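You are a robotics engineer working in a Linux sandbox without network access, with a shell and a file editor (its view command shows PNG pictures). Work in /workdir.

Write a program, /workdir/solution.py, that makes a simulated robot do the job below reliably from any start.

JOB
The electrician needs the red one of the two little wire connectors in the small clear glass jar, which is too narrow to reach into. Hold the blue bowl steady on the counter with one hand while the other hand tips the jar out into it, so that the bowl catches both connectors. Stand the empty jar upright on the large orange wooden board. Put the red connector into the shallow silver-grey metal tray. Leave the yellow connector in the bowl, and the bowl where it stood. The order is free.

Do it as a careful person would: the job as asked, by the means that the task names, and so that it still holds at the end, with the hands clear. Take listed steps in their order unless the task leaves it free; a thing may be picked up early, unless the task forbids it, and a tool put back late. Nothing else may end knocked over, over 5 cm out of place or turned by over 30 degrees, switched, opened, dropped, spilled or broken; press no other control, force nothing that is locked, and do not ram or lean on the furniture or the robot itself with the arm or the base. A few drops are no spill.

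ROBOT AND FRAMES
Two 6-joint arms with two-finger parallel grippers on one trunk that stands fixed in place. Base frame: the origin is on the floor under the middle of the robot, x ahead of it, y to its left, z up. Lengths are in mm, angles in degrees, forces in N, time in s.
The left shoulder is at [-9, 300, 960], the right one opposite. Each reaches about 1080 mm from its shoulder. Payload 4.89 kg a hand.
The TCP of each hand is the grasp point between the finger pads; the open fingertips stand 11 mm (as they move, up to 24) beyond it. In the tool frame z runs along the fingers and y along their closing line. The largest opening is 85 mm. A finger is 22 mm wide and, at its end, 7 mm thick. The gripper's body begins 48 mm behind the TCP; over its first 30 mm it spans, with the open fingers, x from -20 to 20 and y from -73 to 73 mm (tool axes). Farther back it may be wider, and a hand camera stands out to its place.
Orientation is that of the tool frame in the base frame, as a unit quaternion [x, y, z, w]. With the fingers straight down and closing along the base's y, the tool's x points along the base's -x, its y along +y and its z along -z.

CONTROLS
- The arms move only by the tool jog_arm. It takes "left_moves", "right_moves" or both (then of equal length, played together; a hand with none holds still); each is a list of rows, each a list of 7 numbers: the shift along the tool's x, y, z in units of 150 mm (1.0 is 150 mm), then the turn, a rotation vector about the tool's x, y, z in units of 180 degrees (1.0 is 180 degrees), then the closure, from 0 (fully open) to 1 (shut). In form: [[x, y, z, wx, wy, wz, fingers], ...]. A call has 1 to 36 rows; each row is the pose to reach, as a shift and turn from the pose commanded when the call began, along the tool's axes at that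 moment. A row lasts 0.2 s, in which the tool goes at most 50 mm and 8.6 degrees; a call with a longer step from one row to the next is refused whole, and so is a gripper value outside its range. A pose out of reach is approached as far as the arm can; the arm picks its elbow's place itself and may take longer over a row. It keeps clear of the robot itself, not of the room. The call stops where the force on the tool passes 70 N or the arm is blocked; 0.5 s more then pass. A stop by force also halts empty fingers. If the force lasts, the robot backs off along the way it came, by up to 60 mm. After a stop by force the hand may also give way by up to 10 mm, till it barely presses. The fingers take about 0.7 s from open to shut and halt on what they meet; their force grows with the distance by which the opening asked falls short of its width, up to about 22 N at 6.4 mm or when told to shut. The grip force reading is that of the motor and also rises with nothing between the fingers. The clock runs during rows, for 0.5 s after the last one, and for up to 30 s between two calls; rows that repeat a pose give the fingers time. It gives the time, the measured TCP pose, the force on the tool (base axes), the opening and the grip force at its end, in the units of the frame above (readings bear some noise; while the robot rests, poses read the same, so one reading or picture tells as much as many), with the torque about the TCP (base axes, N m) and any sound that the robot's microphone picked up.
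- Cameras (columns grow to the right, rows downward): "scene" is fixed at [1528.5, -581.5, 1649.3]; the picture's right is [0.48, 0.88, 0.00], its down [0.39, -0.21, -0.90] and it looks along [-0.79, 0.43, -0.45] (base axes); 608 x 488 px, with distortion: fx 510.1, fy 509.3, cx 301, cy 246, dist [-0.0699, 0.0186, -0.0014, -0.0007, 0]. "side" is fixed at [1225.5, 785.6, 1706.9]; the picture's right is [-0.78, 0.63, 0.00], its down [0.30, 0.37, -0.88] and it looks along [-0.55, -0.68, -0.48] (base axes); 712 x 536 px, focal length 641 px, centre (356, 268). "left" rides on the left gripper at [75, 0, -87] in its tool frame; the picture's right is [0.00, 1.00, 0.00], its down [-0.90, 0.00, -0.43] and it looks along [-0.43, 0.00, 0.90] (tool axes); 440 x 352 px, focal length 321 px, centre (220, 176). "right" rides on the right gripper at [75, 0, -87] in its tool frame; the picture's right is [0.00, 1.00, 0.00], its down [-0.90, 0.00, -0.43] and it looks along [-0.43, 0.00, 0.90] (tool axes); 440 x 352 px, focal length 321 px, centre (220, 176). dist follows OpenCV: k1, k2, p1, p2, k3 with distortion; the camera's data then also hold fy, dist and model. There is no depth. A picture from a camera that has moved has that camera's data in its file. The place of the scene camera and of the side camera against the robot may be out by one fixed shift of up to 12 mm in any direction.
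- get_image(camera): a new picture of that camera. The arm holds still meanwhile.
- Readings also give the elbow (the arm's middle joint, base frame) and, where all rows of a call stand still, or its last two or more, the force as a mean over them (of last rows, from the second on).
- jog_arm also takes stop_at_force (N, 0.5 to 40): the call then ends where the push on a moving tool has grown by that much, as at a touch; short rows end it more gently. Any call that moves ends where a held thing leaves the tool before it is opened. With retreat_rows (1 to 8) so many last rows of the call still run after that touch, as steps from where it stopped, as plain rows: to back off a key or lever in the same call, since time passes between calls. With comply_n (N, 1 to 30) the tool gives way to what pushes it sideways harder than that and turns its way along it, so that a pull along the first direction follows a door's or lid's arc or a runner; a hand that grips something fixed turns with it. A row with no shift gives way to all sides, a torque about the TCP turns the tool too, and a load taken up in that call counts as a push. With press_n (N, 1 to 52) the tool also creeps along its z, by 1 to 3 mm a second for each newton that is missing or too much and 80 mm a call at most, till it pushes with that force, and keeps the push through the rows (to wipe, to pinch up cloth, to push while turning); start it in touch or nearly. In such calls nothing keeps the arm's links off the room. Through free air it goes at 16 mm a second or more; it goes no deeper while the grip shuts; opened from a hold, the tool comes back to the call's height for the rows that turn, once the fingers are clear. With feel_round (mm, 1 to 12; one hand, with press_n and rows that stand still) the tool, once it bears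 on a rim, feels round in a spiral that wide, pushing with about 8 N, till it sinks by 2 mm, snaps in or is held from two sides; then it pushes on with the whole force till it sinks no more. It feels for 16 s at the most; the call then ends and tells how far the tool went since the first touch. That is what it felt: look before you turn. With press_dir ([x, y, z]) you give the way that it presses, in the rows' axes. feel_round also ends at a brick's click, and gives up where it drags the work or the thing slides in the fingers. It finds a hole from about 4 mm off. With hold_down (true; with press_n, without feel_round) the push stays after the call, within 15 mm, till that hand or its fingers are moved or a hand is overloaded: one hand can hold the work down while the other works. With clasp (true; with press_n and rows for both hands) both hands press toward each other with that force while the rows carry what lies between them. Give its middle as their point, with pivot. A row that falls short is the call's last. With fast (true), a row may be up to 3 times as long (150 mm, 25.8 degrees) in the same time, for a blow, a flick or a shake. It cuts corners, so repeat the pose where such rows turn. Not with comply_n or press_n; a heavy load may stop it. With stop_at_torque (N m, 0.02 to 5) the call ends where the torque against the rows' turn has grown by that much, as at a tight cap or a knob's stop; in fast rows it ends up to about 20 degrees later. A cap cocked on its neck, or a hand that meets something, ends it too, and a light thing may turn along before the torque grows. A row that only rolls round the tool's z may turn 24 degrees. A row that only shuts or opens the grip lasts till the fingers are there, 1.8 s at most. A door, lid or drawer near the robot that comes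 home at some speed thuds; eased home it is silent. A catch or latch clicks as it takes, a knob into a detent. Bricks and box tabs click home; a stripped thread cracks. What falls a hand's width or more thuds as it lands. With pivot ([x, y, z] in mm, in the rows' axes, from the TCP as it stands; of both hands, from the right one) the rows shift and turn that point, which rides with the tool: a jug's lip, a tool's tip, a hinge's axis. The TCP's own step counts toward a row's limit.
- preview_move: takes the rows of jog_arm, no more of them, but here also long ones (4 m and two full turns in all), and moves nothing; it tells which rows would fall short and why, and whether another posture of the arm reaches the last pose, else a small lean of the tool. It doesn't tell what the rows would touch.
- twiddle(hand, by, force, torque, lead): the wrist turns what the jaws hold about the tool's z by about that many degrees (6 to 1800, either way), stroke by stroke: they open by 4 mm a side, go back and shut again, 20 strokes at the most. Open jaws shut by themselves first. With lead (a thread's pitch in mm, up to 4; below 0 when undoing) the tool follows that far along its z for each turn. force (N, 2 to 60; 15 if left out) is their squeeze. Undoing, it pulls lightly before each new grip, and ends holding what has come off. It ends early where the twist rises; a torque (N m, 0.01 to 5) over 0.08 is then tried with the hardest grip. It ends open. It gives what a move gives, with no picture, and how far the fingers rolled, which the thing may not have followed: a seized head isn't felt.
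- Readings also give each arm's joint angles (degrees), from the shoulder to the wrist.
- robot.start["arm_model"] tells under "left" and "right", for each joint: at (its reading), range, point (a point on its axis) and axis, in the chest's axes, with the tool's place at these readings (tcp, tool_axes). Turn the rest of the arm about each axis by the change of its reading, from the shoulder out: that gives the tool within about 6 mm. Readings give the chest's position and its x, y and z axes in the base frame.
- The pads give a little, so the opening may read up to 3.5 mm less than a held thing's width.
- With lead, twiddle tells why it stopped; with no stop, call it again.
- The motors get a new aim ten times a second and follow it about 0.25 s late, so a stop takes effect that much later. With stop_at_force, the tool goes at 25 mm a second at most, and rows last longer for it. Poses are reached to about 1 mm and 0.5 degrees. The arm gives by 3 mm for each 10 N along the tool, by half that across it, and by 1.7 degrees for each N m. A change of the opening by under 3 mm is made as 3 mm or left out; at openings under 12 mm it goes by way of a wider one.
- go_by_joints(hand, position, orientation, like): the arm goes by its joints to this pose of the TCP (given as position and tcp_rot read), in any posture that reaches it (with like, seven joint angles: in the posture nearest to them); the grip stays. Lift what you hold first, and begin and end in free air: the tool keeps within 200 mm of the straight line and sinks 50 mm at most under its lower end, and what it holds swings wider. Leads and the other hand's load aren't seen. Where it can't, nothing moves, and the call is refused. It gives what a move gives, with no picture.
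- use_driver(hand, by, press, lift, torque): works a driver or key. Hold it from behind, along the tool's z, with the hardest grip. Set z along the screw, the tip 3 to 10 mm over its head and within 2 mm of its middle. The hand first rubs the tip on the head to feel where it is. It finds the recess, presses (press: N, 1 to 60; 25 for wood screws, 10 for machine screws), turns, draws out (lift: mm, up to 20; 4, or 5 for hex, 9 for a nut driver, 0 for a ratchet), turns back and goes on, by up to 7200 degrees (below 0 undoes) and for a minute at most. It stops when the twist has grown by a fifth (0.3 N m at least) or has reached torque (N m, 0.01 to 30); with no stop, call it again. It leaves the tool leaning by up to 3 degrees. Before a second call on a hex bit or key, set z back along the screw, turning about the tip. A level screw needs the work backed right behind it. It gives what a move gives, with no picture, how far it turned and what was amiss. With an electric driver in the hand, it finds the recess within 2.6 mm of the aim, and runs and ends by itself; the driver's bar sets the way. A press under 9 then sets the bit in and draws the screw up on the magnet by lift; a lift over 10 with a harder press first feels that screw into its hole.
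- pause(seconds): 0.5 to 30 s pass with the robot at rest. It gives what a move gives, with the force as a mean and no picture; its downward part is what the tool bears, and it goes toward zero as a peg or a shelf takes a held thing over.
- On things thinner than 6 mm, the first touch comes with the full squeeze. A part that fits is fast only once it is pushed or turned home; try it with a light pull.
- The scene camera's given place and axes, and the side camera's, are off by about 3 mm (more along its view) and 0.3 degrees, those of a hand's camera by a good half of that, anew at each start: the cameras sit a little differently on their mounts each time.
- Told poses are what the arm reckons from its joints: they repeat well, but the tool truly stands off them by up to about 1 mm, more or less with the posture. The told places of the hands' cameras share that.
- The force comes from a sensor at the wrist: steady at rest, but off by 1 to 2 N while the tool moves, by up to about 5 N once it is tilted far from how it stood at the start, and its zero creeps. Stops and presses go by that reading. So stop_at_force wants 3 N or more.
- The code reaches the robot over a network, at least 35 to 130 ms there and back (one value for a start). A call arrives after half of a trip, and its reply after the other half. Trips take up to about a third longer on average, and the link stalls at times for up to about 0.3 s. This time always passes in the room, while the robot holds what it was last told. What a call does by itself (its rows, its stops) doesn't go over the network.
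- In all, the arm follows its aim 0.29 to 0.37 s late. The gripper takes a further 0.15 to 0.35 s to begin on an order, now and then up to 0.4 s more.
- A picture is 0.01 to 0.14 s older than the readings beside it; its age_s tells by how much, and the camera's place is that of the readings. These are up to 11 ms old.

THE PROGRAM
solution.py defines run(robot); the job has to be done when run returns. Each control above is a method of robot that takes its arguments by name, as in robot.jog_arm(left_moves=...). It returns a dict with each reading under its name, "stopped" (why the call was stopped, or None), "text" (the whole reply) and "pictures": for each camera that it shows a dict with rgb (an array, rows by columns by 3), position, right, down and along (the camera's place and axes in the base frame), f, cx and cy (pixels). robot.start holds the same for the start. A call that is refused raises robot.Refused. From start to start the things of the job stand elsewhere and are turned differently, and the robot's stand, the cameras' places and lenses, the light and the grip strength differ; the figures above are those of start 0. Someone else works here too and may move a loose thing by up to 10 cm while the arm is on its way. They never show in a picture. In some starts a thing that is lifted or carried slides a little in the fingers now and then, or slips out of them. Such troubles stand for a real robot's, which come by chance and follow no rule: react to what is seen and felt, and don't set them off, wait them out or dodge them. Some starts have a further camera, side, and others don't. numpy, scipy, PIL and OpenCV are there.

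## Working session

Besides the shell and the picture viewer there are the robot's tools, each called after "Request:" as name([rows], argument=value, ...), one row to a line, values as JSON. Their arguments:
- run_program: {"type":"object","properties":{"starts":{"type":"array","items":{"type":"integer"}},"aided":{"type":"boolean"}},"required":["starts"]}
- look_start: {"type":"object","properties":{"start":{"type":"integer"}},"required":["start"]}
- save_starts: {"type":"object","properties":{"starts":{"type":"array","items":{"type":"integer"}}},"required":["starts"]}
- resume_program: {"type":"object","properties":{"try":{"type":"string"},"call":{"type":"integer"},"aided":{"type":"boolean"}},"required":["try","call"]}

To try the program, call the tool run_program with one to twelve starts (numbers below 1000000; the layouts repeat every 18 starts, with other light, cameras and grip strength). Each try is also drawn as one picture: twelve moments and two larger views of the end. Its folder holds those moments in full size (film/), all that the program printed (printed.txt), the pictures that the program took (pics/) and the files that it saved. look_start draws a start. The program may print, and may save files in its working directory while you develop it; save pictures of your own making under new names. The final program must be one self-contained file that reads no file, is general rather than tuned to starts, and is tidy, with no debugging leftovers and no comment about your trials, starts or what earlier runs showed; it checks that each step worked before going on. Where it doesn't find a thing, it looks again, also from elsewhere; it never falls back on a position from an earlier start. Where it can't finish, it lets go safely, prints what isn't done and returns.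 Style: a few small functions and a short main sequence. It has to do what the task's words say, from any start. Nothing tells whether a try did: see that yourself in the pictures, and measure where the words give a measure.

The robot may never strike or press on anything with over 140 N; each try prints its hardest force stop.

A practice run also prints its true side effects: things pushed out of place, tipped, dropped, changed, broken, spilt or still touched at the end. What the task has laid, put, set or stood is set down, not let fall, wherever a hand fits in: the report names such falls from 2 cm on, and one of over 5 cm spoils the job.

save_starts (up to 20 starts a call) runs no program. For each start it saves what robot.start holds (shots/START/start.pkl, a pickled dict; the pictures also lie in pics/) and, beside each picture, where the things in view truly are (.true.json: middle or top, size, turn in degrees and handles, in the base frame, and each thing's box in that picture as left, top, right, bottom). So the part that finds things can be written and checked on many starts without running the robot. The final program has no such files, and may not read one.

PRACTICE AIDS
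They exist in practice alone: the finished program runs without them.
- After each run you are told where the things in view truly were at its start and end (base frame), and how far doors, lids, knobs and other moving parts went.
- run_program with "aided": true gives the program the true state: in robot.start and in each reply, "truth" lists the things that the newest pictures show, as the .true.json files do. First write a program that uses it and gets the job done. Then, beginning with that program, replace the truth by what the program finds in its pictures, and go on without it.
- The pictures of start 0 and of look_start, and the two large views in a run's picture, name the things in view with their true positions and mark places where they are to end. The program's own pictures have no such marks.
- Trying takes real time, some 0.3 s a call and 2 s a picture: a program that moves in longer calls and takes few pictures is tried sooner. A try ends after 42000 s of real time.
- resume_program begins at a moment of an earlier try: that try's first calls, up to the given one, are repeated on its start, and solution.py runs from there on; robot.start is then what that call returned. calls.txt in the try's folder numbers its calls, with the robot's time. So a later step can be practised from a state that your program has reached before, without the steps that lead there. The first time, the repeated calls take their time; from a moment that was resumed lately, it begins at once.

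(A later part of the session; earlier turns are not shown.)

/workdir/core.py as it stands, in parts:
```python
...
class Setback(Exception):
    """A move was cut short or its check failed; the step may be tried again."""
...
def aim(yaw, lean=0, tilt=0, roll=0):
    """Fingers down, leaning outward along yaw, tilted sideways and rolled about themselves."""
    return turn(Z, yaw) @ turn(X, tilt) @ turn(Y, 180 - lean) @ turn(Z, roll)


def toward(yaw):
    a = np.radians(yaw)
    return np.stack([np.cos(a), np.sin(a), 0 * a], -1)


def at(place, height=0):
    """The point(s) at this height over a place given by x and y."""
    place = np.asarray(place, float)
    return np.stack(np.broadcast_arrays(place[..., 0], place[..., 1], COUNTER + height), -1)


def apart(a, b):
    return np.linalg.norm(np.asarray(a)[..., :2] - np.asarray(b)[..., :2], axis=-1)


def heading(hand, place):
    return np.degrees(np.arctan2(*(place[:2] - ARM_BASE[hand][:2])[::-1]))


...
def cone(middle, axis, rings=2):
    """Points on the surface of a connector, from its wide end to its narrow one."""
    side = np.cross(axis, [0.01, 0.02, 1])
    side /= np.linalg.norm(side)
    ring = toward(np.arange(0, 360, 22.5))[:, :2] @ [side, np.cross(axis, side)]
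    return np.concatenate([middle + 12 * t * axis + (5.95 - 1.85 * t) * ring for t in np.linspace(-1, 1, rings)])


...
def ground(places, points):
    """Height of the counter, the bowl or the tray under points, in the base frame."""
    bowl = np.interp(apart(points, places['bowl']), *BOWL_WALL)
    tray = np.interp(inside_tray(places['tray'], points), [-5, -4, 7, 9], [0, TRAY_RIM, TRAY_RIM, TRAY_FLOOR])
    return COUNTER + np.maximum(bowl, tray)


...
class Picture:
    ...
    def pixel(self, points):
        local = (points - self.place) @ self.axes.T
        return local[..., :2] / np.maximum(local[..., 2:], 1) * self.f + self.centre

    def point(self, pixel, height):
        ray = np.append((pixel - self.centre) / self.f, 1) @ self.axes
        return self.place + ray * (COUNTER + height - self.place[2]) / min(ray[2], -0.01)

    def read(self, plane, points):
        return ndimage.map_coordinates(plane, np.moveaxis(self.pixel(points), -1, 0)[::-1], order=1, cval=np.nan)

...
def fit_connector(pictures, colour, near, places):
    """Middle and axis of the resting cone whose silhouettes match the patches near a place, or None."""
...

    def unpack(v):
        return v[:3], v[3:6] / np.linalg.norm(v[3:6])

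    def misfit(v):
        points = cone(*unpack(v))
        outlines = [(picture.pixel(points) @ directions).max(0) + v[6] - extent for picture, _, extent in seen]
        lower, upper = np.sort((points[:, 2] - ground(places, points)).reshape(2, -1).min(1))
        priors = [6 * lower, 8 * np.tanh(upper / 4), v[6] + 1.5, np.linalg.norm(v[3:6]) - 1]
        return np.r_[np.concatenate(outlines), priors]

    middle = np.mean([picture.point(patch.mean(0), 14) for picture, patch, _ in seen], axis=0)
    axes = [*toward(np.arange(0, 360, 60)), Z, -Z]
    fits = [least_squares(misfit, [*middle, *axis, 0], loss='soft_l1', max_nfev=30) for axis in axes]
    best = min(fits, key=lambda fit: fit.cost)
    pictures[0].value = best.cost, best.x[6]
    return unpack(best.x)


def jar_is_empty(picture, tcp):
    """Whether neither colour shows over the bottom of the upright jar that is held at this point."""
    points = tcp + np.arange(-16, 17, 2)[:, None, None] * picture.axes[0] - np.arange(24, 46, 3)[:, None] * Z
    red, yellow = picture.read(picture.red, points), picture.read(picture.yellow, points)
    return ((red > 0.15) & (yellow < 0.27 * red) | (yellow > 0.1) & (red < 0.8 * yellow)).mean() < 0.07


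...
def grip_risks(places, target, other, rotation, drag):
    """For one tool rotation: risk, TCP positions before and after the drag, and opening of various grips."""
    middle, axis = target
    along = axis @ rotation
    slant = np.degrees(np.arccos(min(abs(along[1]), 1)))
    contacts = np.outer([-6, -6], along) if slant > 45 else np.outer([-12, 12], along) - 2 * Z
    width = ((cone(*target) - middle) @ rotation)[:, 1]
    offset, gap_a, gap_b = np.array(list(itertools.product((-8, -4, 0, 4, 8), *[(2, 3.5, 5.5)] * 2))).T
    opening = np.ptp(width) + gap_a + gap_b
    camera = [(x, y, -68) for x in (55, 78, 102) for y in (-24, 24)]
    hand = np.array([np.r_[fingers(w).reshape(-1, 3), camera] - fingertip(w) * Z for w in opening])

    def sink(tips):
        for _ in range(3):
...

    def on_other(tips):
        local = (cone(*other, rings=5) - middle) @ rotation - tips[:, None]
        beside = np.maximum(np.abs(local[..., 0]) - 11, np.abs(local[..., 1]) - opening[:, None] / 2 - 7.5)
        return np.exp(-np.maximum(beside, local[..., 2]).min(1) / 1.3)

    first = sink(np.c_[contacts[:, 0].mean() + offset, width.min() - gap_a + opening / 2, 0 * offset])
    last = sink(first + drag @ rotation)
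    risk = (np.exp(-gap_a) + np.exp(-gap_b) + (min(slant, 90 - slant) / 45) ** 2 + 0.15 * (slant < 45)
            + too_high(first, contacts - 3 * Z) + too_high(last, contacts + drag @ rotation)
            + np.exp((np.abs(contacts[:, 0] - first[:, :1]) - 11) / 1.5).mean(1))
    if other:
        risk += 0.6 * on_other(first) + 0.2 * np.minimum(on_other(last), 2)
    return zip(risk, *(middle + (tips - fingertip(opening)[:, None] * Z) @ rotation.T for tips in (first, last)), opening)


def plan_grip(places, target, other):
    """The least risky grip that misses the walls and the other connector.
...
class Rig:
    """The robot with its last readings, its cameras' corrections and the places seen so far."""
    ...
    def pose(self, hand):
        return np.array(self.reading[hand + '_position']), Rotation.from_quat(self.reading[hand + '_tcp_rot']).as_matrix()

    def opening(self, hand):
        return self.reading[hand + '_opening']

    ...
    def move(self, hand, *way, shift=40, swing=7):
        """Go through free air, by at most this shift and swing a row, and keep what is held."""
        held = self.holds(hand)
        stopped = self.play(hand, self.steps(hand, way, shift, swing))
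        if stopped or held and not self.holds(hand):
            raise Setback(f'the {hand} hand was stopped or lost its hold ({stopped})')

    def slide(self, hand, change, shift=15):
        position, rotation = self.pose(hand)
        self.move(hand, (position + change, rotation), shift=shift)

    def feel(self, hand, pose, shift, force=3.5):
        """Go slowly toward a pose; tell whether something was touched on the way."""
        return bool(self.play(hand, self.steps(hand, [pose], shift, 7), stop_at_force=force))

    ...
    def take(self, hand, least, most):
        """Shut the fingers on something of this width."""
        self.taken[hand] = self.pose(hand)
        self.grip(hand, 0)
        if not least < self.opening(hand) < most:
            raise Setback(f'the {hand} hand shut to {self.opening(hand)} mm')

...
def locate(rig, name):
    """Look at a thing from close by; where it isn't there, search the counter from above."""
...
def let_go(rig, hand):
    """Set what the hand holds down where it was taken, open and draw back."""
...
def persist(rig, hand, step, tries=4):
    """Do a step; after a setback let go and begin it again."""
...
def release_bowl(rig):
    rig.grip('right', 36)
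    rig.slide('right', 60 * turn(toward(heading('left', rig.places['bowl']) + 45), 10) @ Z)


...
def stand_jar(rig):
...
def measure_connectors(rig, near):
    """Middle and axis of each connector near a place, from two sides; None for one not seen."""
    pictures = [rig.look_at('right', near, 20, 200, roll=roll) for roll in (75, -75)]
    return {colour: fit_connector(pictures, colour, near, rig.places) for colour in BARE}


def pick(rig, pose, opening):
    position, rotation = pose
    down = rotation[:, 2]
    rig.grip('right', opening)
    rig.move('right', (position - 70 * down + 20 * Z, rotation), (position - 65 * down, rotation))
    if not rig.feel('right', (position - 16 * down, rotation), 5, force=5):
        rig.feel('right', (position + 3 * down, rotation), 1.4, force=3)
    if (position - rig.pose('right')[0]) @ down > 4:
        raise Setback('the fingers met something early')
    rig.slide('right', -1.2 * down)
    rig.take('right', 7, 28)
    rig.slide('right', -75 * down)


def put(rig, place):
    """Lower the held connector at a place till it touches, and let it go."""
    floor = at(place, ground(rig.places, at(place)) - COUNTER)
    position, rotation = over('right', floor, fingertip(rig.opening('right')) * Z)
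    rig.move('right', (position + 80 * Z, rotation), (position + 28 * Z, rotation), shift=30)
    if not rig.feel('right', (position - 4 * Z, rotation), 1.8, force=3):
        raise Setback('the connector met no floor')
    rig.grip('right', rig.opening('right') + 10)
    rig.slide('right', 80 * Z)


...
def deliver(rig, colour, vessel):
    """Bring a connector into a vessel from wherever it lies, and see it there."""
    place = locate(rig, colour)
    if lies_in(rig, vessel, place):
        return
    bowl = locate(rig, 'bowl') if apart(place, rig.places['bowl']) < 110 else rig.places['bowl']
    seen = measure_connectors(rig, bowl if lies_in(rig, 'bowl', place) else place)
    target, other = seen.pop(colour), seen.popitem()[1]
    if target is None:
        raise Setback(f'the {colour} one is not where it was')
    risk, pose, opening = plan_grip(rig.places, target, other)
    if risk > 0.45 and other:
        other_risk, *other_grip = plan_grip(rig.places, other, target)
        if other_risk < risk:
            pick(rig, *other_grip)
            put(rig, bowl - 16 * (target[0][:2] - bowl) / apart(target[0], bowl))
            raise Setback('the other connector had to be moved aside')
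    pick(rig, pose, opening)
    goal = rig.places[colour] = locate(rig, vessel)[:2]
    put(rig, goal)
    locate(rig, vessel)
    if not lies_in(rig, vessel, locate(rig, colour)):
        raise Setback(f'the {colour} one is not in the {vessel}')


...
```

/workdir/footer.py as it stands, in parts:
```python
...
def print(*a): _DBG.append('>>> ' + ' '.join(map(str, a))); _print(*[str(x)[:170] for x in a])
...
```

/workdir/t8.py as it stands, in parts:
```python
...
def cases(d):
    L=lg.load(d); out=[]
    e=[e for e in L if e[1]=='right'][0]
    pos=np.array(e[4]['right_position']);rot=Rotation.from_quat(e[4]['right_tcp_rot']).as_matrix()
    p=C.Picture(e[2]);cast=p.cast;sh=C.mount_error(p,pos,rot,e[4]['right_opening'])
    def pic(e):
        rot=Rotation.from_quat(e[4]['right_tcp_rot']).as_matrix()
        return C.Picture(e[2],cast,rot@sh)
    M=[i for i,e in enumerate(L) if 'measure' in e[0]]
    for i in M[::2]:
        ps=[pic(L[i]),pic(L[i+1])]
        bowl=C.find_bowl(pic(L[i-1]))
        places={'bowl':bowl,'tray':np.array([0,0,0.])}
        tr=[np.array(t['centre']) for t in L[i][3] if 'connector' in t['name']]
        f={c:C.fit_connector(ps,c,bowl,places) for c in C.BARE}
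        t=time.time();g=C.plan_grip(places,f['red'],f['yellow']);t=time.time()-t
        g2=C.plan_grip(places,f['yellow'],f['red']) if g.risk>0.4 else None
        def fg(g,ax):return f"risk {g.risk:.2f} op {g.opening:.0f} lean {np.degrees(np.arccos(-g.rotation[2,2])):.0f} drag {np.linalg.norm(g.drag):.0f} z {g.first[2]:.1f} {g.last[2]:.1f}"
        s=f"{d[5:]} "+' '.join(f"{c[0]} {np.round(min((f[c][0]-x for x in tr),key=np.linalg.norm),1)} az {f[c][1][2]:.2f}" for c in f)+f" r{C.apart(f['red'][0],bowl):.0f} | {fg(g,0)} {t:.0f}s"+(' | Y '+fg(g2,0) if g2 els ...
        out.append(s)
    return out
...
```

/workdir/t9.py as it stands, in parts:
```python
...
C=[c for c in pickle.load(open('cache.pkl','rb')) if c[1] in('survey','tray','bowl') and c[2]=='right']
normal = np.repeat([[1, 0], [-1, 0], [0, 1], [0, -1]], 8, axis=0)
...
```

```bash
cd /workdir && python3 - <<'EOF'
s=open('core.py').read()
old=s[s.index("    def misfit(v):"):s.index("def jar_is_empty")]
new='''    def misfit(v, lying):
        points = cone(*unpack(v))
        outlines = [(picture.pixel(points) @ directions).max(0) + v[6] - extent for picture, _, extent in seen]
        gaps = (points[:, 2] - ground(places, points)).reshape(2, -1).min(1)
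        return np.r_[np.concatenate(outlines), 20 * (gaps if lying else gaps.min()), v[6] + 1.5, v[3:6] @ v[3:6] - 1]

    middle = np.mean([picture.point(patch.mean(0), 14) for picture, patch, _ in seen], axis=0)
    fits = [least_squares(misfit, [*middle, *axis, 0], args=[axis[2] == 0], max_nfev=40)
            for axis in (*toward(np.arange(0, 360, 60)), Z, -Z)]
    best = min(fits, key=lambda fit: fit.cost * (1 if abs(unpack(fit.x)[1][2]) < 0.6 else 2))
    pictures[0].value = best.cost, best.x[6]
    return unpack(best.x)


'''
s=s.replace(old,new)
s=s.replace("np.outer([-12, 12], along) - 2 * Z","np.outer([-12, 12], along)")
s=s.replace("0.15 * (slant < 45)","0.08 * (slant < 45)")
open('core.py','w').write(s)
EOF
sed -i 's/Pool(4)/Pool(2)/; s/az {f\[c\]\[1\]\[2\]:.2f}/az {f[c][1][2]:.2f} yaw {np.degrees(np.arctan2(f[c][1][1],f[c][1][0])):.0f}/' t8.py
OMP_NUM_THREADS=1 python3 t8.py 'runs/00[89]_*'
```

```text
008_start17 r [-0.9 -0.2  1.8] az -0.33 yaw -115 y [-0.7  0.9  4.2] az -0.57 yaw 118 r23 | risk 0.12 op 24 lean 8 drag 9 z 1097.8 1095.1 2s
008_start5 r [-0.9  0.9  2.6] az -0.41 yaw 73 y [-0.1 -0.6  2.8] az -0.42 yaw -37 r20 | risk 0.08 op 27 lean 0 drag 9 z 1100.2 1094.4 1s
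008_start8 r [-0.6 -0.2 -0.1] az -0.15 yaw 25 y [-0.2 -0.2 -0.1] az -0.15 yaw 21 r20 | risk 0.94 op 30 lean 16 drag 9 z 1097.4 1096.2 2s | Y risk 0.84 op 32 lean 24 drag 9 z 1096.6 1096.2
008_start8 r [-0.4 -0.2 -0.1] az -0.15 yaw 25 y [-0.5 -0.7 -0.1] az -0.15 yaw -65 r20 | risk 0.18 op 25 lean 8 drag 0 z 1094.2 1094.2 2s
009_start18 r [-0.6  1.5  0.5] az -0.20 yaw 169 y [-0.6  1.  -0.1] az -0.15 yaw 37 r6 | risk 0.49 op 37 lean 8 drag 0 z 1093.0 1093.0 1s | Y risk 0.91 op 29 lean 8 drag 0 z 1094.8 1094.8
009_start19 r [ 1.   0.3 -1.5] az -0.40 yaw -2 y [ 0.7  0.6 -0.1] az -0.15 yaw 16 r28 | risk 0.27 op 24 lean 8 drag 0 z 1097.8 1097.8 1s
009_start20 r [-0.5  0.6 -0.1] az -0.15 yaw 102 y [-0.2  0.3  2.9] az -0.43 yaw 116 r23 | risk 6.15 op 26 lean 8 drag 9 z 1102.7 1095.6 2s | Y risk 0.51 op 27 lean 24 drag 0 z 1099.3 1099.3
009_start20 r [-0.3  0.3 -0.1] az -0.15 yaw 107 y [-0.   0.2  3.1] az -0.45 yaw 113 r27 | risk 0.96 op 30 lean 0 drag 0 z 1094.4 1094.4 2s | Y risk 0.07 op 25 lean 0 drag 0 z 1092.2 1092.1
009_start20 r [-0.2 -0.  -0.1] az -0.15 yaw 120 y [0.1 0.3 3.3] az -0.47 yaw 113 r20 | risk 0.99 op 21 lean 16 drag 0 z 1096.4 1096.4 2s | Y risk 0.26 op 26 lean 8 drag 0 z 1095.1 1095.0
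009_start20 r [-0.3 -0.1  2.2] az -0.36 yaw 126 y [0.1 0.4 2.7] az -0.41 yaw 113 r21 | risk 0.55 op 23 lean 16 drag 0 z 1096.6 1096.6 2s | Y risk 0.23 op 29 lean 8 drag 0 z 1094.7 1094.7
009_start20 r [-0.2 -0.3  2.1] az -0.36 yaw 141 y [ 0.5 -0.1 -0.1] az -0.15 yaw 112 r24 | risk 0.54 op 23 lean 16 drag 0 z 1097.7 1097.6 2s | Y risk 0.07 op 27 lean nan drag 0 z 1093.0 1093.0
009_start20 r [-0.1  0.2  1.9] az -0.34 yaw 140 y [-0.2 -0.1 -0.1] az -0.15 yaw -155 r22 | risk 0.10 op 24 lean 8 drag 0 z 1095.3 1095.3 2s
009_start21 r [ 0.1 -0.1 -0.1] az -0.15 yaw 91 y [ 0.2 -0.4  2.3] az -0.38 yaw 144 r20 | risk 0.69 op 28 lean 24 drag 9 z 1098.9 1095.8 2s | Y risk 0.10 op 26 lean 8 drag 0 z 1094.6 1094.6
009_start22 r [-0.7  0.1  3.6] az -0.51 yaw -70 y [0.  0.1 3. ] az -0.44 yaw -163 r22 | risk 0.24 op 26 lean 8 drag 0 z 1098.2 1098.1 1s
009_start23 r [-1.6  1.   2.7] az -0.42 yaw 132 y [-0.8  1.3  3.4] az -0.48 yaw 80 r25 | risk 0.35 op 24 lean 8 drag 9 z 1102.0 1094.8 1s
009_start23 r [ 0.1  0.5 -0.1] az -0.15 yaw 145 y [-0.7  1.3  3.5] az -0.49 yaw 80 r27 | risk 0.90 op 21 lean 16 drag 9 z 1100.7 1096.4 1s | Y risk 0.06 op 27 lean nan drag 0 z 1098.1 1098.0
009_start23 r [-0.8  1.  -0.1] az -0.15 yaw 158 y [-0.7  1.8  3.3] az -0.48 yaw 80 r26 | risk 0.53 op 23 lean 8 drag 9 z 1099.1 1094.8 2s | Y risk 0.06 op 26 lean 8 drag 0 z 1096.0 1096.0
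009_start23 r [-0.9  0.8 -0.1] az -0.15 yaw 167 y [-0.8  1.7  3.4] az -0.49 yaw 81 r21 | risk 0.16 op 25 lean 0 drag 9 z 1096.9 1092.2 2s
009_start24 r [ 0.6 -0.3 -0.1] az -0.15 yaw 101 y [ 1.3 -0.  -0.1] az -0.15 yaw 85 r21 | risk 3.01 op 32 lean 24 drag 9 z 1098.2 1096.7 2s | Y risk 0.60 op 35 lean 0 drag 0 z 1091.8 1091.8
009_start24 r [ 0.2 -0.1 -0.1] az -0.15 yaw 98 y [ 0.2 -0.2 -0.1] az -0.15 yaw 107 r20 | risk 0.36 op 25 lean 8 drag 9 z 1096.1 1094.0 1s
009_start25 r [ 0.  -1.2 -0.1] az -0.15 yaw 115 y [ 0.3 -0.9  1.7] az -0.32 yaw 145 r22 | risk 0.36 op 23 lean 8 drag 0 z 1095.2 1095.2 2s
009_start26 r [-0.1  0.5  1.1] az -0.26 yaw -130 y [0.7 0.7 3.5] az -0.49 yaw 106 r26 | risk 1.49 op 23 lean 16 drag 9 z 1100.8 1097.3 2s | Y risk 0.31 op 26 lean 16 drag 0 z 1099.1 1098.4
009_start26 r [-0.2  0.6  1.3] az -0.28 yaw -129 y [-0.5  0.4  1.1] az -0.26 yaw -161 r26 | risk 0.34 op 22 lean 16 drag 9 z 1098.8 1097.2 2s
009_start26 r [0.3 1.1 2.4] az -0.38 yaw -94 y [-0.5  0.1  1.1] az -0.26 yaw -160 r26 | risk 0.16 op 27 lean 16 drag 9 z 1100.5 1096.3 2s
009_start27 r [-0.2  0.4 -0.1] az -0.15 yaw 88 y [ 0.4  1.  -0.1] az -0.15 yaw 101 r20 | risk 0.37 op 22 lean 8 drag 0 z 1095.2 1095.2 2s
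009_start28 r [ 0.1  0.2 -0.1] az -0.15 yaw 140 y [ 0.1  0.2 -0.1] az -0.15 yaw 103 r25 | risk 0.67 op 23 lean 8 drag 9 z 1099.1 1095.0 2s | Y risk 0.41 op 25 lean 8 drag 9 z 1097.4 1094.8
009_start28 r [-0.6  0.5  1.6] az -0.31 yaw 157 y [-0.6  0.6  3.2] az -0.46 yaw 99 r25 | risk 0.16 op 24 lean 8 drag 9 z 1099.7 1094.9 2s
009_start4 r [-0.6 -0.8  2.3] az -0.38 yaw 129 y [-1.1  0.2  4. ] az -0.54 yaw 127 r14 | risk 0.86 op 24 lean 16 drag 0 z 1096.8 1096.5 1s | Y risk 0.23 op 25 lean 16 drag 9 z 1103.7 1097.1/workdir/t8.py:22: RuntimeWarning: invalid value encountered in arccos
  def fg(g,ax):return f"risk {g.risk:.2f} op {g.opening:.0f} lean {np.degrees(np.arccos(-g.rotation[2,2])):.0f} drag {np.linalg.norm(g.drag):.0f} z {g.first[2]:.1f} {g.last[2]:.1f}"
/workdir/t8.py:22: RuntimeWarning: invalid value encountered in arccos
  def fg(g,ax):return f"risk {g.risk:.2f} op {g.opening:.0f} lean {np.degrees(np.arccos(-g.rotation[2,2])):.0f} drag {np.linalg.norm(g.drag):.0f} z {g.first[2]:.1f} {g.last[2]:.1f}"
```

```bash
cd /workdir && python3 - <<'EOF'
s=open('core.py').read()
old=s[s.index("    def unpack(v):"):s.index("def jar_is_empty")]
new='''    def unpack(v):
        return v[:3], aim(v[3], v[4])[:, 2]

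    def misfit(v, lying):
        points = cone(*unpack(v))
        outlines = [(picture.pixel(points) @ directions).max(0) + v[5] - extent for picture, _, extent in seen]
        gaps = (points[:, 2] - ground(places, points)).reshape(2, -1).min(1)
        resting = gaps if lying else [gaps.min(), np.sin(np.radians(v[4]))]
        return np.r_[np.concatenate(outlines), 20 * np.array(resting), v[5] + 1.5]

    middle = np.mean([picture.point(patch.mean(0), 14) for picture, patch, _ in seen], axis=0)
    starts = [(yaw, 80, True) for yaw in range(0, 360, 60)] + [(0, 0, False), (0, 180, False)]
    fits = [least_squares(misfit, [*middle, yaw, lean, 0], args=[lying], max_nfev=40) for yaw, lean, lying in starts]
    best = min(fits, key=lambda fit: fit.cost)
    pictures[0].value = best.cost, best.x[5], min(f.cost for f in fits[-2:])
    return unpack(best.x)


'''
s=s.replace(old,new)
open('core.py','w').write(s)
s=open('t8.py').read()
s=s.replace("f={c:C.fit_connector(ps,c,bowl,places) for c in C.BARE}","f={};val=[]\n        for c in C.BARE:f[c]=C.fit_connector(ps,c,bowl,places);val+=[int(ps[0].value[0]),int(ps[0].value[2])]")
s=s.replace('''+f" r{C.apart''','''+f" {val} r{C.apart''').replace("np.arccos(-g.rotation[2,2])","np.arccos(min(1,-g.rotation[2,2]))")
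open('t8.py','w').write(s)
EOF
OMP_NUM_THREADS=1 python3 t8.py 'runs/00[89]_*'
```

```text
008_start17 r [-0.6 -0.1 -0.1] az -0.15 yaw -116 y [-0.5  0.4 -0.1] az -0.15 yaw 116 [24, 279, 60, 130] r23 | risk 0.29 op 24 lean 8 drag 9 z 1097.1 1094.7 2s
008_start5 r [-0.8  0.6 -0.1] az -0.15 yaw 75 y [-0.3 -0.3 -0.1] az -0.15 yaw -38 [16, 164, 36, 270] r21 | risk 0.28 op 24 lean 8 drag 0 z 1095.1 1095.1 2s
008_start8 r [-0.6 -0.2 -0.1] az -0.15 yaw 25 y [-0.2 -0.2 -0.1] az -0.15 yaw 21 [12, 371, 30, 385] r20 | risk 0.94 op 30 lean 16 drag 9 z 1097.4 1096.2 2s | Y risk 0.84 op 32 lean 24 drag 9 z 1096.6 1096.2
008_start8 r [-0.4 -0.2 -0.1] az -0.15 yaw 25 y [-0.5 -0.7 -0.1] az -0.15 yaw -65 [11, 395, 17, 171] r20 | risk 0.18 op 25 lean 8 drag 0 z 1094.2 1094.2 2s
009_start18 r [-0.5  1.5 -0.1] az -0.15 yaw 168 y [-0.6  1.  -0.1] az -0.15 yaw 37 [12, 322, 22, 404] r6 | risk 0.48 op 36 lean 8 drag 0 z 1093.0 1093.0 1s | Y risk 0.84 op 29 lean 8 drag 0 z 1094.8 1094.8
009_start19 r [ 1.   0.3 -1.5] az -0.40 yaw -2 y [ 0.7  0.6 -0.1] az -0.15 yaw 16 [11, 168, 13, 394] r28 | risk 0.27 op 24 lean 8 drag 0 z 1097.8 1097.8 1s
009_start20 r [-0.5  0.6 -0.1] az -0.15 yaw 102 y [ 0.2  0.2 -0.1] az -0.15 yaw 120 [28, 234, 26, 176] r23 | risk 3.85 op 22 lean 16 drag 9 z 1099.0 1096.4 2s | Y risk 0.54 op 37 lean 0 drag 0 z 1091.5 1091.5
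009_start20 r [-0.3  0.3 -0.1] az -0.15 yaw 107 y [ 0.3 -0.  -0.1] az -0.15 yaw 113 [24, 180, 31, 174] r27 | risk 0.96 op 30 lean 0 drag 0 z 1094.4 1094.4 2s | Y risk 0.09 op 25 lean 0 drag 0 z 1092.2 1092.1
009_start20 r [-0.2 -0.  -0.1] az -0.15 yaw 120 y [ 0.4  0.1 -0.1] az -0.15 yaw 114 [24, 196, 38, 177] r20 | risk 0.83 op 22 lean 16 drag 0 z 1096.7 1096.7 2s | Y risk 0.21 op 37 lean 0 drag 0 z 1091.1 1091.1
009_start20 r [ 0.1 -0.  -0.1] az -0.15 yaw 128 y [ 0.4  0.2 -0.1] az -0.15 yaw 114 [17, 201, 23, 182] r21 | risk 0.60 op 21 lean 8 drag 0 z 1094.9 1094.9 2s | Y risk 0.21 op 37 lean 0 drag 0 z 1091.2 1091.2
009_start20 r [ 0.2 -0.2 -0.1] az -0.15 yaw 143 y [ 0.5 -0.1 -0.1] az -0.15 yaw 112 [22, 281, 29, 173] r24 | risk 0.75 op 21 lean 8 drag 0 z 1096.0 1096.0 2s | Y risk 0.07 op 27 lean 0 drag 0 z 1093.0 1093.0
009_start20 r [ 0.2  0.3 -0.1] az -0.15 yaw 142 y [-0.2 -0.1 -0.1] az -0.15 yaw -155 [21, 297, 29, 492] r22 | risk 0.22 op 24 lean 8 drag 0 z 1094.7 1094.7 2s
009_start21 r [ 0.1 -0.1 -0.1] az -0.15 yaw 91 y [ 0.5 -0.4 -0.1] az -0.15 yaw 146 [22, 209, 19, 165] r20 | risk 0.63 op 24 lean 16 drag 9 z 1099.5 1096.0 2s | Y risk 0.15 op 27 lean 0 drag 0 z 1092.0 1092.0
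009_start22 r [-0.   0.5 -0.1] az -0.15 yaw -76 y [ 0.7  0.3 -0.1] az -0.15 yaw -162 [79, 226, 66, 166] r22 | risk 0.34 op 25 lean 8 drag 0 z 1095.6 1095.6 1s
009_start23 r [-0.9  1.1 -0.1] az -0.15 yaw 136 y [-0.5  0.9 -0.1] az -0.15 yaw 82 [27, 161, 40, 153] r25 | risk 0.99 op 30 lean 8 drag 0 z 1095.0 1095.0 1s | Y risk 0.23 op 24 lean 8 drag 0 z 1095.1 1095.0
009_start23 r [ 0.1  0.5 -0.1] az -0.15 yaw 145 y [-0.3  0.8 -0.1] az -0.15 yaw 81 [23, 291, 41, 150] r27 | risk 0.90 op 21 lean 16 drag 9 z 1100.7 1096.4 1s | Y risk 0.21 op 25 lean 0 drag 9 z 1097.9 1093.2
009_start23 r [-0.8  1.  -0.1] az -0.15 yaw 158 y [-0.4  1.4 -0.1] az -0.15 yaw 82 [14, 300, 34, 152] r26 | risk 0.54 op 21 lean 8 drag 9 z 1099.3 1094.8 2s | Y risk 0.21 op 25 lean 0 drag 9 z 1097.9 1093.2
009_start23 r [-0.9  0.8 -0.1] az -0.15 yaw 167 y [-0.5  1.3 -0.1] az -0.15 yaw 82 [17, 308, 43, 156] r21 | risk 0.15 op 25 lean 0 drag 9 z 1096.9 1092.2 2s
009_start24 r [ 0.6 -0.3 -0.1] az -0.15 yaw 101 y [ 1.3 -0.  -0.1] az -0.15 yaw 85 [24, 201, 24, 184] r21 | risk 3.01 op 32 lean 24 drag 9 z 1098.2 1096.7 2s | Y risk 0.60 op 35 lean 0 drag 0 z 1091.8 1091.8
009_start24 r [ 0.2 -0.1 -0.1] az -0.15 yaw 98 y [ 0.2 -0.2 -0.1] az -0.15 yaw 107 [17, 179, 9, 181] r20 | risk 0.35 op 25 lean 8 drag 9 z 1096.1 1094.0 1s
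009_start25 r [ 0.  -1.2 -0.1] az -0.15 yaw 115 y [ 0.4 -0.9 -0.1] az -0.15 yaw 145 [20, 183, 25, 246] r22 | risk 0.36 op 23 lean 8 drag 0 z 1095.2 1095.2 2s
009_start26 r [ 0.2  0.5 -0.1] az -0.15 yaw -130 y [ 1.1  0.4 -0.1] az -0.15 yaw 108 [14, 188, 43, 200] r26 | risk 2.38 op 23 lean 16 drag 9 z 1101.9 1096.7 2s | Y risk 0.44 op 29 lean 0 drag 0 z 1091.9 1091.8
009_start26 r [ 0.1  0.6 -0.1] az -0.15 yaw -130 y [-0.4  0.5 -0.1] az -0.15 yaw -161 [17, 309, 16, 457] r26 | risk 0.59 op 21 lean 8 drag 9 z 1098.9 1095.0 2s | Y risk 0.10 op 24 lean 0 drag 0 z 1093.4 1093.4
009_start26 r [ 0.2  1.2 -0.1] az -0.15 yaw -94 y [-0.3  0.2 -0.1] az -0.15 yaw -160 [22, 250, 15, 187] r26 | risk 0.47 op 23 lean 8 drag 9 z 1097.4 1094.8 2s | Y risk 0.08 op 26 lean 0 drag 9 z 1095.7 1092.0
009_start27 r [-0.2  0.4 -0.1] az -0.15 yaw 88 y [ 0.4  1.  -0.1] az -0.15 yaw 101 [8, 225, 7, 192] r20 | risk 0.37 op 22 lean 8 drag 0 z 1095.2 1095.2 2s
009_start28 r [ 0.1  0.2 -0.1] az -0.15 yaw 140 y [ 0.1  0.2 -0.1] az -0.15 yaw 103 [26, 260, 44, 196] r25 | risk 0.67 op 23 lean 8 drag 9 z 1099.1 1095.0 2s | Y risk 0.41 op 25 lean 8 drag 9 z 1097.4 1094.8
009_start28 r [-0.3  0.6 -0.1] az -0.15 yaw 158 y [ 0.   0.3 -0.1] az -0.15 yaw 103 [13, 177, 20, 170] r25 | risk 0.43 op 23 lean 8 drag 9 z 1098.4 1094.9 2s | Y risk 0.35 op 24 lean 8 drag 9 z 1097.4 1095.0
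009_start4 r [-0.2 -0.8 -0.1] az -0.15 yaw 132 y [-0.3  0.  -0.1] az -0.15 yaw 128 [24, 226, 49, 137] r13 | risk 0.49 op 35 lean 0 drag 0 z 1092.9 1092.9 1s | Y risk 0.74 op 23 lean 24 drag 9 z 1100.2 1096.0
```

```bash
cd /workdir && python3 - <<'EOF'
s=open('core.py').read()
old=s[s.index("def pick(rig, pose, opening):"):s.index("def put(rig, place):")]
new='''def feel_down(rig, position, rotation):
    """Sink the open fingers till they touch, which should be near this pose, and ease off."""
    down = rotation[:, 2]
    rig.feel('right', (position + 3 * down, rotation), 1.4, force=3)
    if (position - rig.pose('right')[0]) @ down > 4:
        raise Setback('the fingers met something early')
    rig.slide('right', -down)


def pick(rig, grip):
    down = grip.rotation[:, 2]
    rig.grip('right', grip.opening)
    rig.move('right', (grip.first - 70 * down + 20 * Z, grip.rotation), (grip.first - 65 * down, grip.rotation))
    if rig.feel('right', (grip.first - 16 * down, grip.rotation), 5, force=5):
        raise Setback('the hand met something on its way down')
    feel_down(rig, grip.first, grip.rotation)
    if grip.drag.any():
        rig.slide('right', grip.drag, shift=2)
        feel_down(rig, grip.last, grip.rotation)
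    rig.take('right', 7, 28)
    if (rig.taken['right'][0] - rig.pose('right')[0]) @ down > 3:
        raise Setback('the fingers rode up on the connector')
    rig.slide('right', -75 * down)


'''
s=s.replace(old,new)
old=s[s.index("    risk, pose, opening = plan_grip(rig.places, target, other)"):s.index("    goal = rig.places[colour]")]
new='''    grip = plan_grip(rig.places, target, other)
    if grip.risk > 0.45 and grip.risk > 0.2 + plan_grip(rig.places, target, None).risk:
        aside, radius = plan_grip(rig.places, other, target), apart(target[0], bowl)
        if aside.risk < grip.risk:
            pick(rig, aside)
            put(rig, bowl + (bowl - target[0][:2]) / radius * np.clip(34 - radius, 15, 24))
            raise Setback('the other connector had to be moved aside')
    pick(rig, grip)
'''
s=s.replace(old,new)
open('core.py','w').write(s)
EOF
cat > prac1.py <<'EOF'

def practice(robot):
    rig = Rig(robot)
    for name in ('jar', 'board', 'tray'):
        locate(rig, name)
    persist(rig, 'right', hold_bowl)
    persist(rig, 'left', empty_jar)
    stand_jar(rig)
    release_bowl(rig)
    rng = np.random.default_rng(int(rig.places['bowl'][0] * 100))
    log = []
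    for i in range(9):
        try:
            bowl = locate(rig, 'bowl')
            seen = measure_connectors(rig, bowl)
            target, other = seen['red'], seen['yellow']
            grip = plan_grip(rig.places, target, other)
            who = 'R'
            if grip.risk > 0.45 and grip.risk > 0.2 + plan_grip(rig.places, target, None).risk:
                aside = plan_grip(rig.places, other, target)
                if aside.risk < grip.risk:
                    grip, who, target, other = aside, 'Y', other, target
            radius = apart(target[0], bowl)
            tang = abs(np.cross(target[1], at(target[0]) - at(bowl))[2]) / radius
            log.append(f'{who} r{radius:.0f} t{tang:.1f} k{grip.risk:.2f} o{grip.opening:.0f} d{np.linalg.norm(grip.drag):.0f}')
            pick(rig, grip)
            log[-1] += f' ok{rig.opening("right"):.0f}'
            if who == 'Y':
                radius = apart(other[0], bowl)
                put(rig, bowl + (bowl - other[0][:2]) / radius * np.clip(34 - radius, 15, 24))
            else:
                ways = [w for w in rng.uniform(0, 360, 50) if apart(bowl + 26 * toward(w)[:2], other[0]) > 22]
                way = ways[0]
                yaw = (way + rng.normal() * 15 + 90 - heading('right', bowl) + 90) % 180 - 90 + heading('right', bowl)
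                rotation = aim(yaw)
                position = at(bowl, 8 + 24) + rng.uniform(23, 30) * toward(way)
                rig.move('right', (position + 70 * Z, rotation), (position + 30 * Z, rotation))
                rig.feel('right', (position, rotation), 2, force=3)
                rig.slide('right', 2 * Z)
                rig.grip('right', rig.opening('right') + 5)
                rig.slide('right', 80 * Z)
        except Setback as e:
            log[-1] += ' FAIL ' + str(e)[:40]
            let_go(rig, 'right')
    for l in log: print(l)
EOF
cat core.py prac1.py footer.py > solution.py
```

```text
(no output)
```

Request:
run_program(starts=[20,23,26,28], aided=true)

```text
start 20: the program ran to its end; ended at 499 s after 228 calls; force stops 0; side effects: none; picture: runs/010_start20/film.png
truly, at the start (base frame, mm): cereal bowl middle [747.0, -166.0, 1094.0], turned 162.0 degrees; small jar middle [710.0, 100.0, 1103.0], turned -90.0 degrees; veneered shelf board middle [848.0, 405.0, 1084.0], turned -130.0 degrees; wire connector middle [710.0, 108.0, 1076.0], turned -90.0 degrees; drip tray middle [744.0, -370.0, 1071.0], turned -40.0 degrees; wire connector middle [710.0, 92.0, 1076.0], turned -90.0 degrees
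truly, at the end (base frame, mm): cereal bowl middle [750.0, -169.0, 1094.0], turned 159.0 degrees; small jar middle [865.0, 428.0, 1135.0], turned -57.0 degrees; veneered shelf board middle [848.0, 405.0, 1084.0], turned -130.0 degrees; wire connector middle [769.0, -184.0, 1074.0], turned -17.0 degrees; drip tray middle [744.0, -370.0, 1071.0], turned -40.0 degrees; wire connector middle [735.0, -154.0, 1074.0], turned 79.0 degrees; steel pipe sleeve middle [961.0, 447.0, 1109.0], turned -90.0 degrees; wall plug bag middle [783.0, 635.0, 1107.0], turned -130.0 degrees; bit pack middle [1000.0, -300.0, 1065.0], turned -90.0 degrees; screw case middle [1030.0, -50.0, 1074.0], turned -90.0 degrees; screw bag middle [639.0, 632.0, 1080.0], turned -125.0 degrees; drill bit middle [648.0, 223.0, 1063.0], turned -160.0 degrees; drill bit middle [711.0, 175.0, 1063.0], turned -130.0 degrees; tool belt middle [964.0, 704.0, 1122.0], turned -132.0 degrees; first bar clamp release middle [726.0, 752.0, 1072.0], slid to -0.0 (shut 0.0, open 5.0); bar clamp middle [714.0, 751.0, 1072.0], turned -152.0 degrees
truly, parts that move: first bar clamp release slides from 0 (shut) to 5 (open) mm: -0 at the start, -0 to -0 on the way, -0 at the end
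R r25 t1.0 k0.37 o24 d9 ok16
R r22 t1.0 k0.25 o24 d9 ok16
R r25 t1.0 k0.36 o22 d9 ok16
R r24 t0.8 k0.24 o23 d0 ok16
R r23 t0.8 k0.20 o25 d9 ok16
R r24 t1.0 k0.41 o21 d9 ok16
R r26 t1.0 k0.45 o21 d9 ok16
R r22 t0.9 k0.22 o24 d9 ok16
R r22 t0.6 k0.10 o25 d9 ok16

start 23: the program ran to its end; ended at 462 s after 213 calls; force stops 0; side effects: none; picture: runs/010_start23/film.png
truly, at the start (base frame, mm): cereal bowl middle [760.0, -222.0, 1094.0], turned -4.0 degrees; small jar middle [610.0, 0.0, 1103.0], turned -90.0 degrees; veneered shelf board middle [748.0, 305.0, 1084.0], turned -130.0 degrees; wire connector middle [610.0, 8.0, 1076.0], turned -90.0 degrees; drip tray middle [595.0, -620.0, 1071.0], turned 140.0 degrees; wire connector middle [610.0, -8.0, 1076.0], turned -90.0 degrees; drill bit middle [548.0, 123.0, 1063.0], turned -160.0 degrees; drill bit middle [611.0, 75.0, 1063.0], turned -130.0 degrees
truly, at the end (base frame, mm): cereal bowl middle [762.0, -213.0, 1094.0], turned -12.0 degrees; small jar middle [767.0, 367.0, 1135.0], turned -27.0 degrees; veneered shelf board middle [748.0, 305.0, 1084.0], turned -130.0 degrees; wire connector middle [752.0, -188.0, 1080.0], turned -119.0 degrees; drip tray middle [595.0, -620.0, 1071.0], turned 140.0 degrees; wire connector middle [739.0, -225.0, 1074.0], turned -140.0 degrees; screw case middle [930.0, -150.0, 1074.0], turned -90.0 degrees; steel pipe sleeve middle [861.0, 347.0, 1109.0], turned -90.0 degrees; wall plug bag middle [683.0, 535.0, 1107.0], turned -130.0 degrees; bit pack middle [900.0, -400.0, 1065.0], turned -90.0 degrees; screw bag middle [539.0, 532.0, 1080.0], turned -125.0 degrees; drill bit middle [611.0, 75.0, 1063.0], turned -130.0 degrees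; first bar clamp release middle [626.0, 652.0, 1072.0], slid to -0.0 (shut 0.0, open 5.0); tool belt middle [864.0, 604.0, 1122.0], turned -132.0 degrees; drill bit middle [548.0, 123.0, 1063.0], turned -160.0 degrees; bar clamp middle [614.0, 651.0, 1072.0], turned -152.0 degrees
truly, parts that move: first bar clamp release slides from 0 (shut) to 5 (open) mm: -0 at the start, -0 to -0 on the way, -0 at the end
Y r15 t0.8 k0.60 o33 d0 ok25
Y r11 t0.1 k0.08 o27 d0 ok16
R r23 t0.9 k0.41 o21 d0 ok16
R r20 t1.0 k0.40 o25 d9 ok16
R r23 t0.0 k0.24 o25 d9 ok14
R r22 t0.0 k0.08 o27 d0 ok14
R r22 t0.0 k0.20 o25 d9 ok14
R r22 t0.0 k0.08 o26 d0 ok14
R r22 t0.0 k0.08 o27 d0 ok14

start 26: the program ran to its end; ended at 458 s after 210 calls; force stops 0; side effects: none; picture: runs/010_start26/film.png
truly, at the start (base frame, mm): cereal bowl middle [698.0, -124.0, 1094.0], turned -174.0 degrees; small jar middle [660.0, 50.0, 1103.0], turned -90.0 degrees; veneered shelf board middle [798.0, 355.0, 1084.0], turned -130.0 degrees; wire connector middle [660.0, 58.0, 1076.0], turned -90.0 degrees; drip tray middle [637.0, -608.0, 1071.0], turned -134.0 degrees; wire connector middle [660.0, 42.0, 1076.0], turned -90.0 degrees; drill bit middle [598.0, 173.0, 1063.0], turned -160.0 degrees; drill bit middle [661.0, 126.0, 1063.0], turned -130.0 degrees
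truly, at the end (base frame, mm): cereal bowl middle [702.0, -124.0, 1094.0], turned -178.0 degrees; small jar middle [819.0, 380.0, 1135.0], turned -34.0 degrees; veneered shelf board middle [798.0, 355.0, 1084.0], turned -130.0 degrees; wire connector middle [679.0, -126.0, 1074.0], turned 20.0 degrees; drip tray middle [637.0, -608.0, 1071.0], turned -134.0 degrees; wire connector middle [696.0, -108.0, 1074.0], turned 119.0 degrees; steel pipe sleeve middle [911.0, 397.0, 1109.0], turned -90.0 degrees; wall plug bag middle [733.0, 585.0, 1107.0], turned -130.0 degrees; drill bit middle [661.0, 126.0, 1063.0], turned -130.0 degrees; screw bag middle [589.0, 582.0, 1080.0], turned -125.0 degrees; screw case middle [980.0, -100.0, 1074.0], turned -90.0 degrees; drill bit middle [598.0, 173.0, 1063.0], turned -160.0 degrees; tool belt middle [914.0, 654.0, 1122.0], turned -132.0 degrees; bit pack middle [950.0, -350.0, 1065.0], turned -90.0 degrees; bar clamp middle [664.0, 701.0, 1072.0], turned -152.0 degrees; first bar clamp jaw middle [663.0, 741.0, 1072.0], slid to 0.0 (shut -44.0, open 130.0)
truly, parts that move: first bar clamp jaw slides from -44 (shut) to 130 (open) mm: 0 at the start, 0 to 0 on the way, 0 at the end
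Y r2 t0.8 k0.42 o37 d0 ok25
R r24 t1.0 k0.58 o33 d0 ok24
R r15 t0.2 k0.27 o27 d0 ok16
Y r14 t0.0 k0.08 o27 d0 ok16
R r21 t1.0 k0.36 o23 d0 ok16
R r22 t1.0 k0.47 o21 d9 ok16
R r23 t0.8 k0.23 o22 d0 ok16
R r21 t0.9 k0.21 o24 d0 ok16
R r23 t1.0 k0.35 o24 d9 ok16

start 28: the program ran to its end; ended at 489 s after 230 calls; force stops 0; side effects: none; picture: runs/010_start28/film.png
truly, at the start (base frame, mm): cereal bowl middle [685.0, -224.0, 1094.0], turned -149.0 degrees; small jar middle [710.0, 0.0, 1103.0], turned -90.0 degrees; veneered shelf board middle [848.0, 305.0, 1084.0], turned -130.0 degrees; wire connector middle [710.0, 8.0, 1076.0], turned -90.0 degrees; drip tray middle [738.0, -668.0, 1071.0], turned -16.0 degrees; wire connector middle [710.0, -8.0, 1076.0], turned -90.0 degrees; drill bit middle [648.0, 123.0, 1063.0], turned -160.0 degrees
truly, at the end (base frame, mm): cereal bowl middle [684.0, -227.0, 1094.0], turned -154.0 degrees; small jar middle [864.0, 320.0, 1135.0], turned -50.0 degrees; veneered shelf board middle [848.0, 305.0, 1084.0], turned -130.0 degrees; wire connector middle [671.0, -250.0, 1074.0], turned -135.0 degrees; drip tray middle [738.0, -668.0, 1071.0], turned -16.0 degrees; wire connector middle [679.0, -207.0, 1074.0], turned -41.0 degrees; plywood offcut middle [846.0, 317.0, 1068.0], turned -132.0 degrees; steel pipe sleeve middle [961.0, 347.0, 1109.0], turned -90.0 degrees; wall plug bag middle [783.0, 535.0, 1107.0], turned -130.0 degrees; screw bag middle [639.0, 532.0, 1080.0], turned -125.0 degrees; drill bit middle [648.0, 123.0, 1063.0], turned -160.0 degrees; drill bit middle [711.0, 76.0, 1063.0], turned -130.0 degrees; bit pack middle [1000.0, -400.0, 1065.0], turned -90.0 degrees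; screw case middle [1030.0, -150.0, 1074.0], turned -90.0 degrees; tool belt middle [964.0, 604.0, 1122.0], turned -132.0 degrees; first bar clamp release middle [726.0, 653.0, 1072.0], slid to -0.0 (shut 0.0, open 5.0)
truly, parts that move: first bar clamp release slides from 0 (shut) to 5 (open) mm: -0 at the start, -0 to -0 on the way, -0 at the end
R r24 t0.9 k0.63 o21 d9 ok15
R r21 t0.8 k0.38 o24 d9 ok16
R r26 t1.0 k0.60 o21 d9 ok15
R r18 t0.9 k0.13 o25 d0 ok16
R r25 t0.8 k0.27 o22 d9 ok16
R r24 t1.0 k0.44 o24 d9 ok16
R r24 t0.9 k0.29 o25 d9 ok16
R r23 t1.0 k0.34 o22 d9 ok16
R r22 t0.9 k0.38 o24 d9 ok16
```

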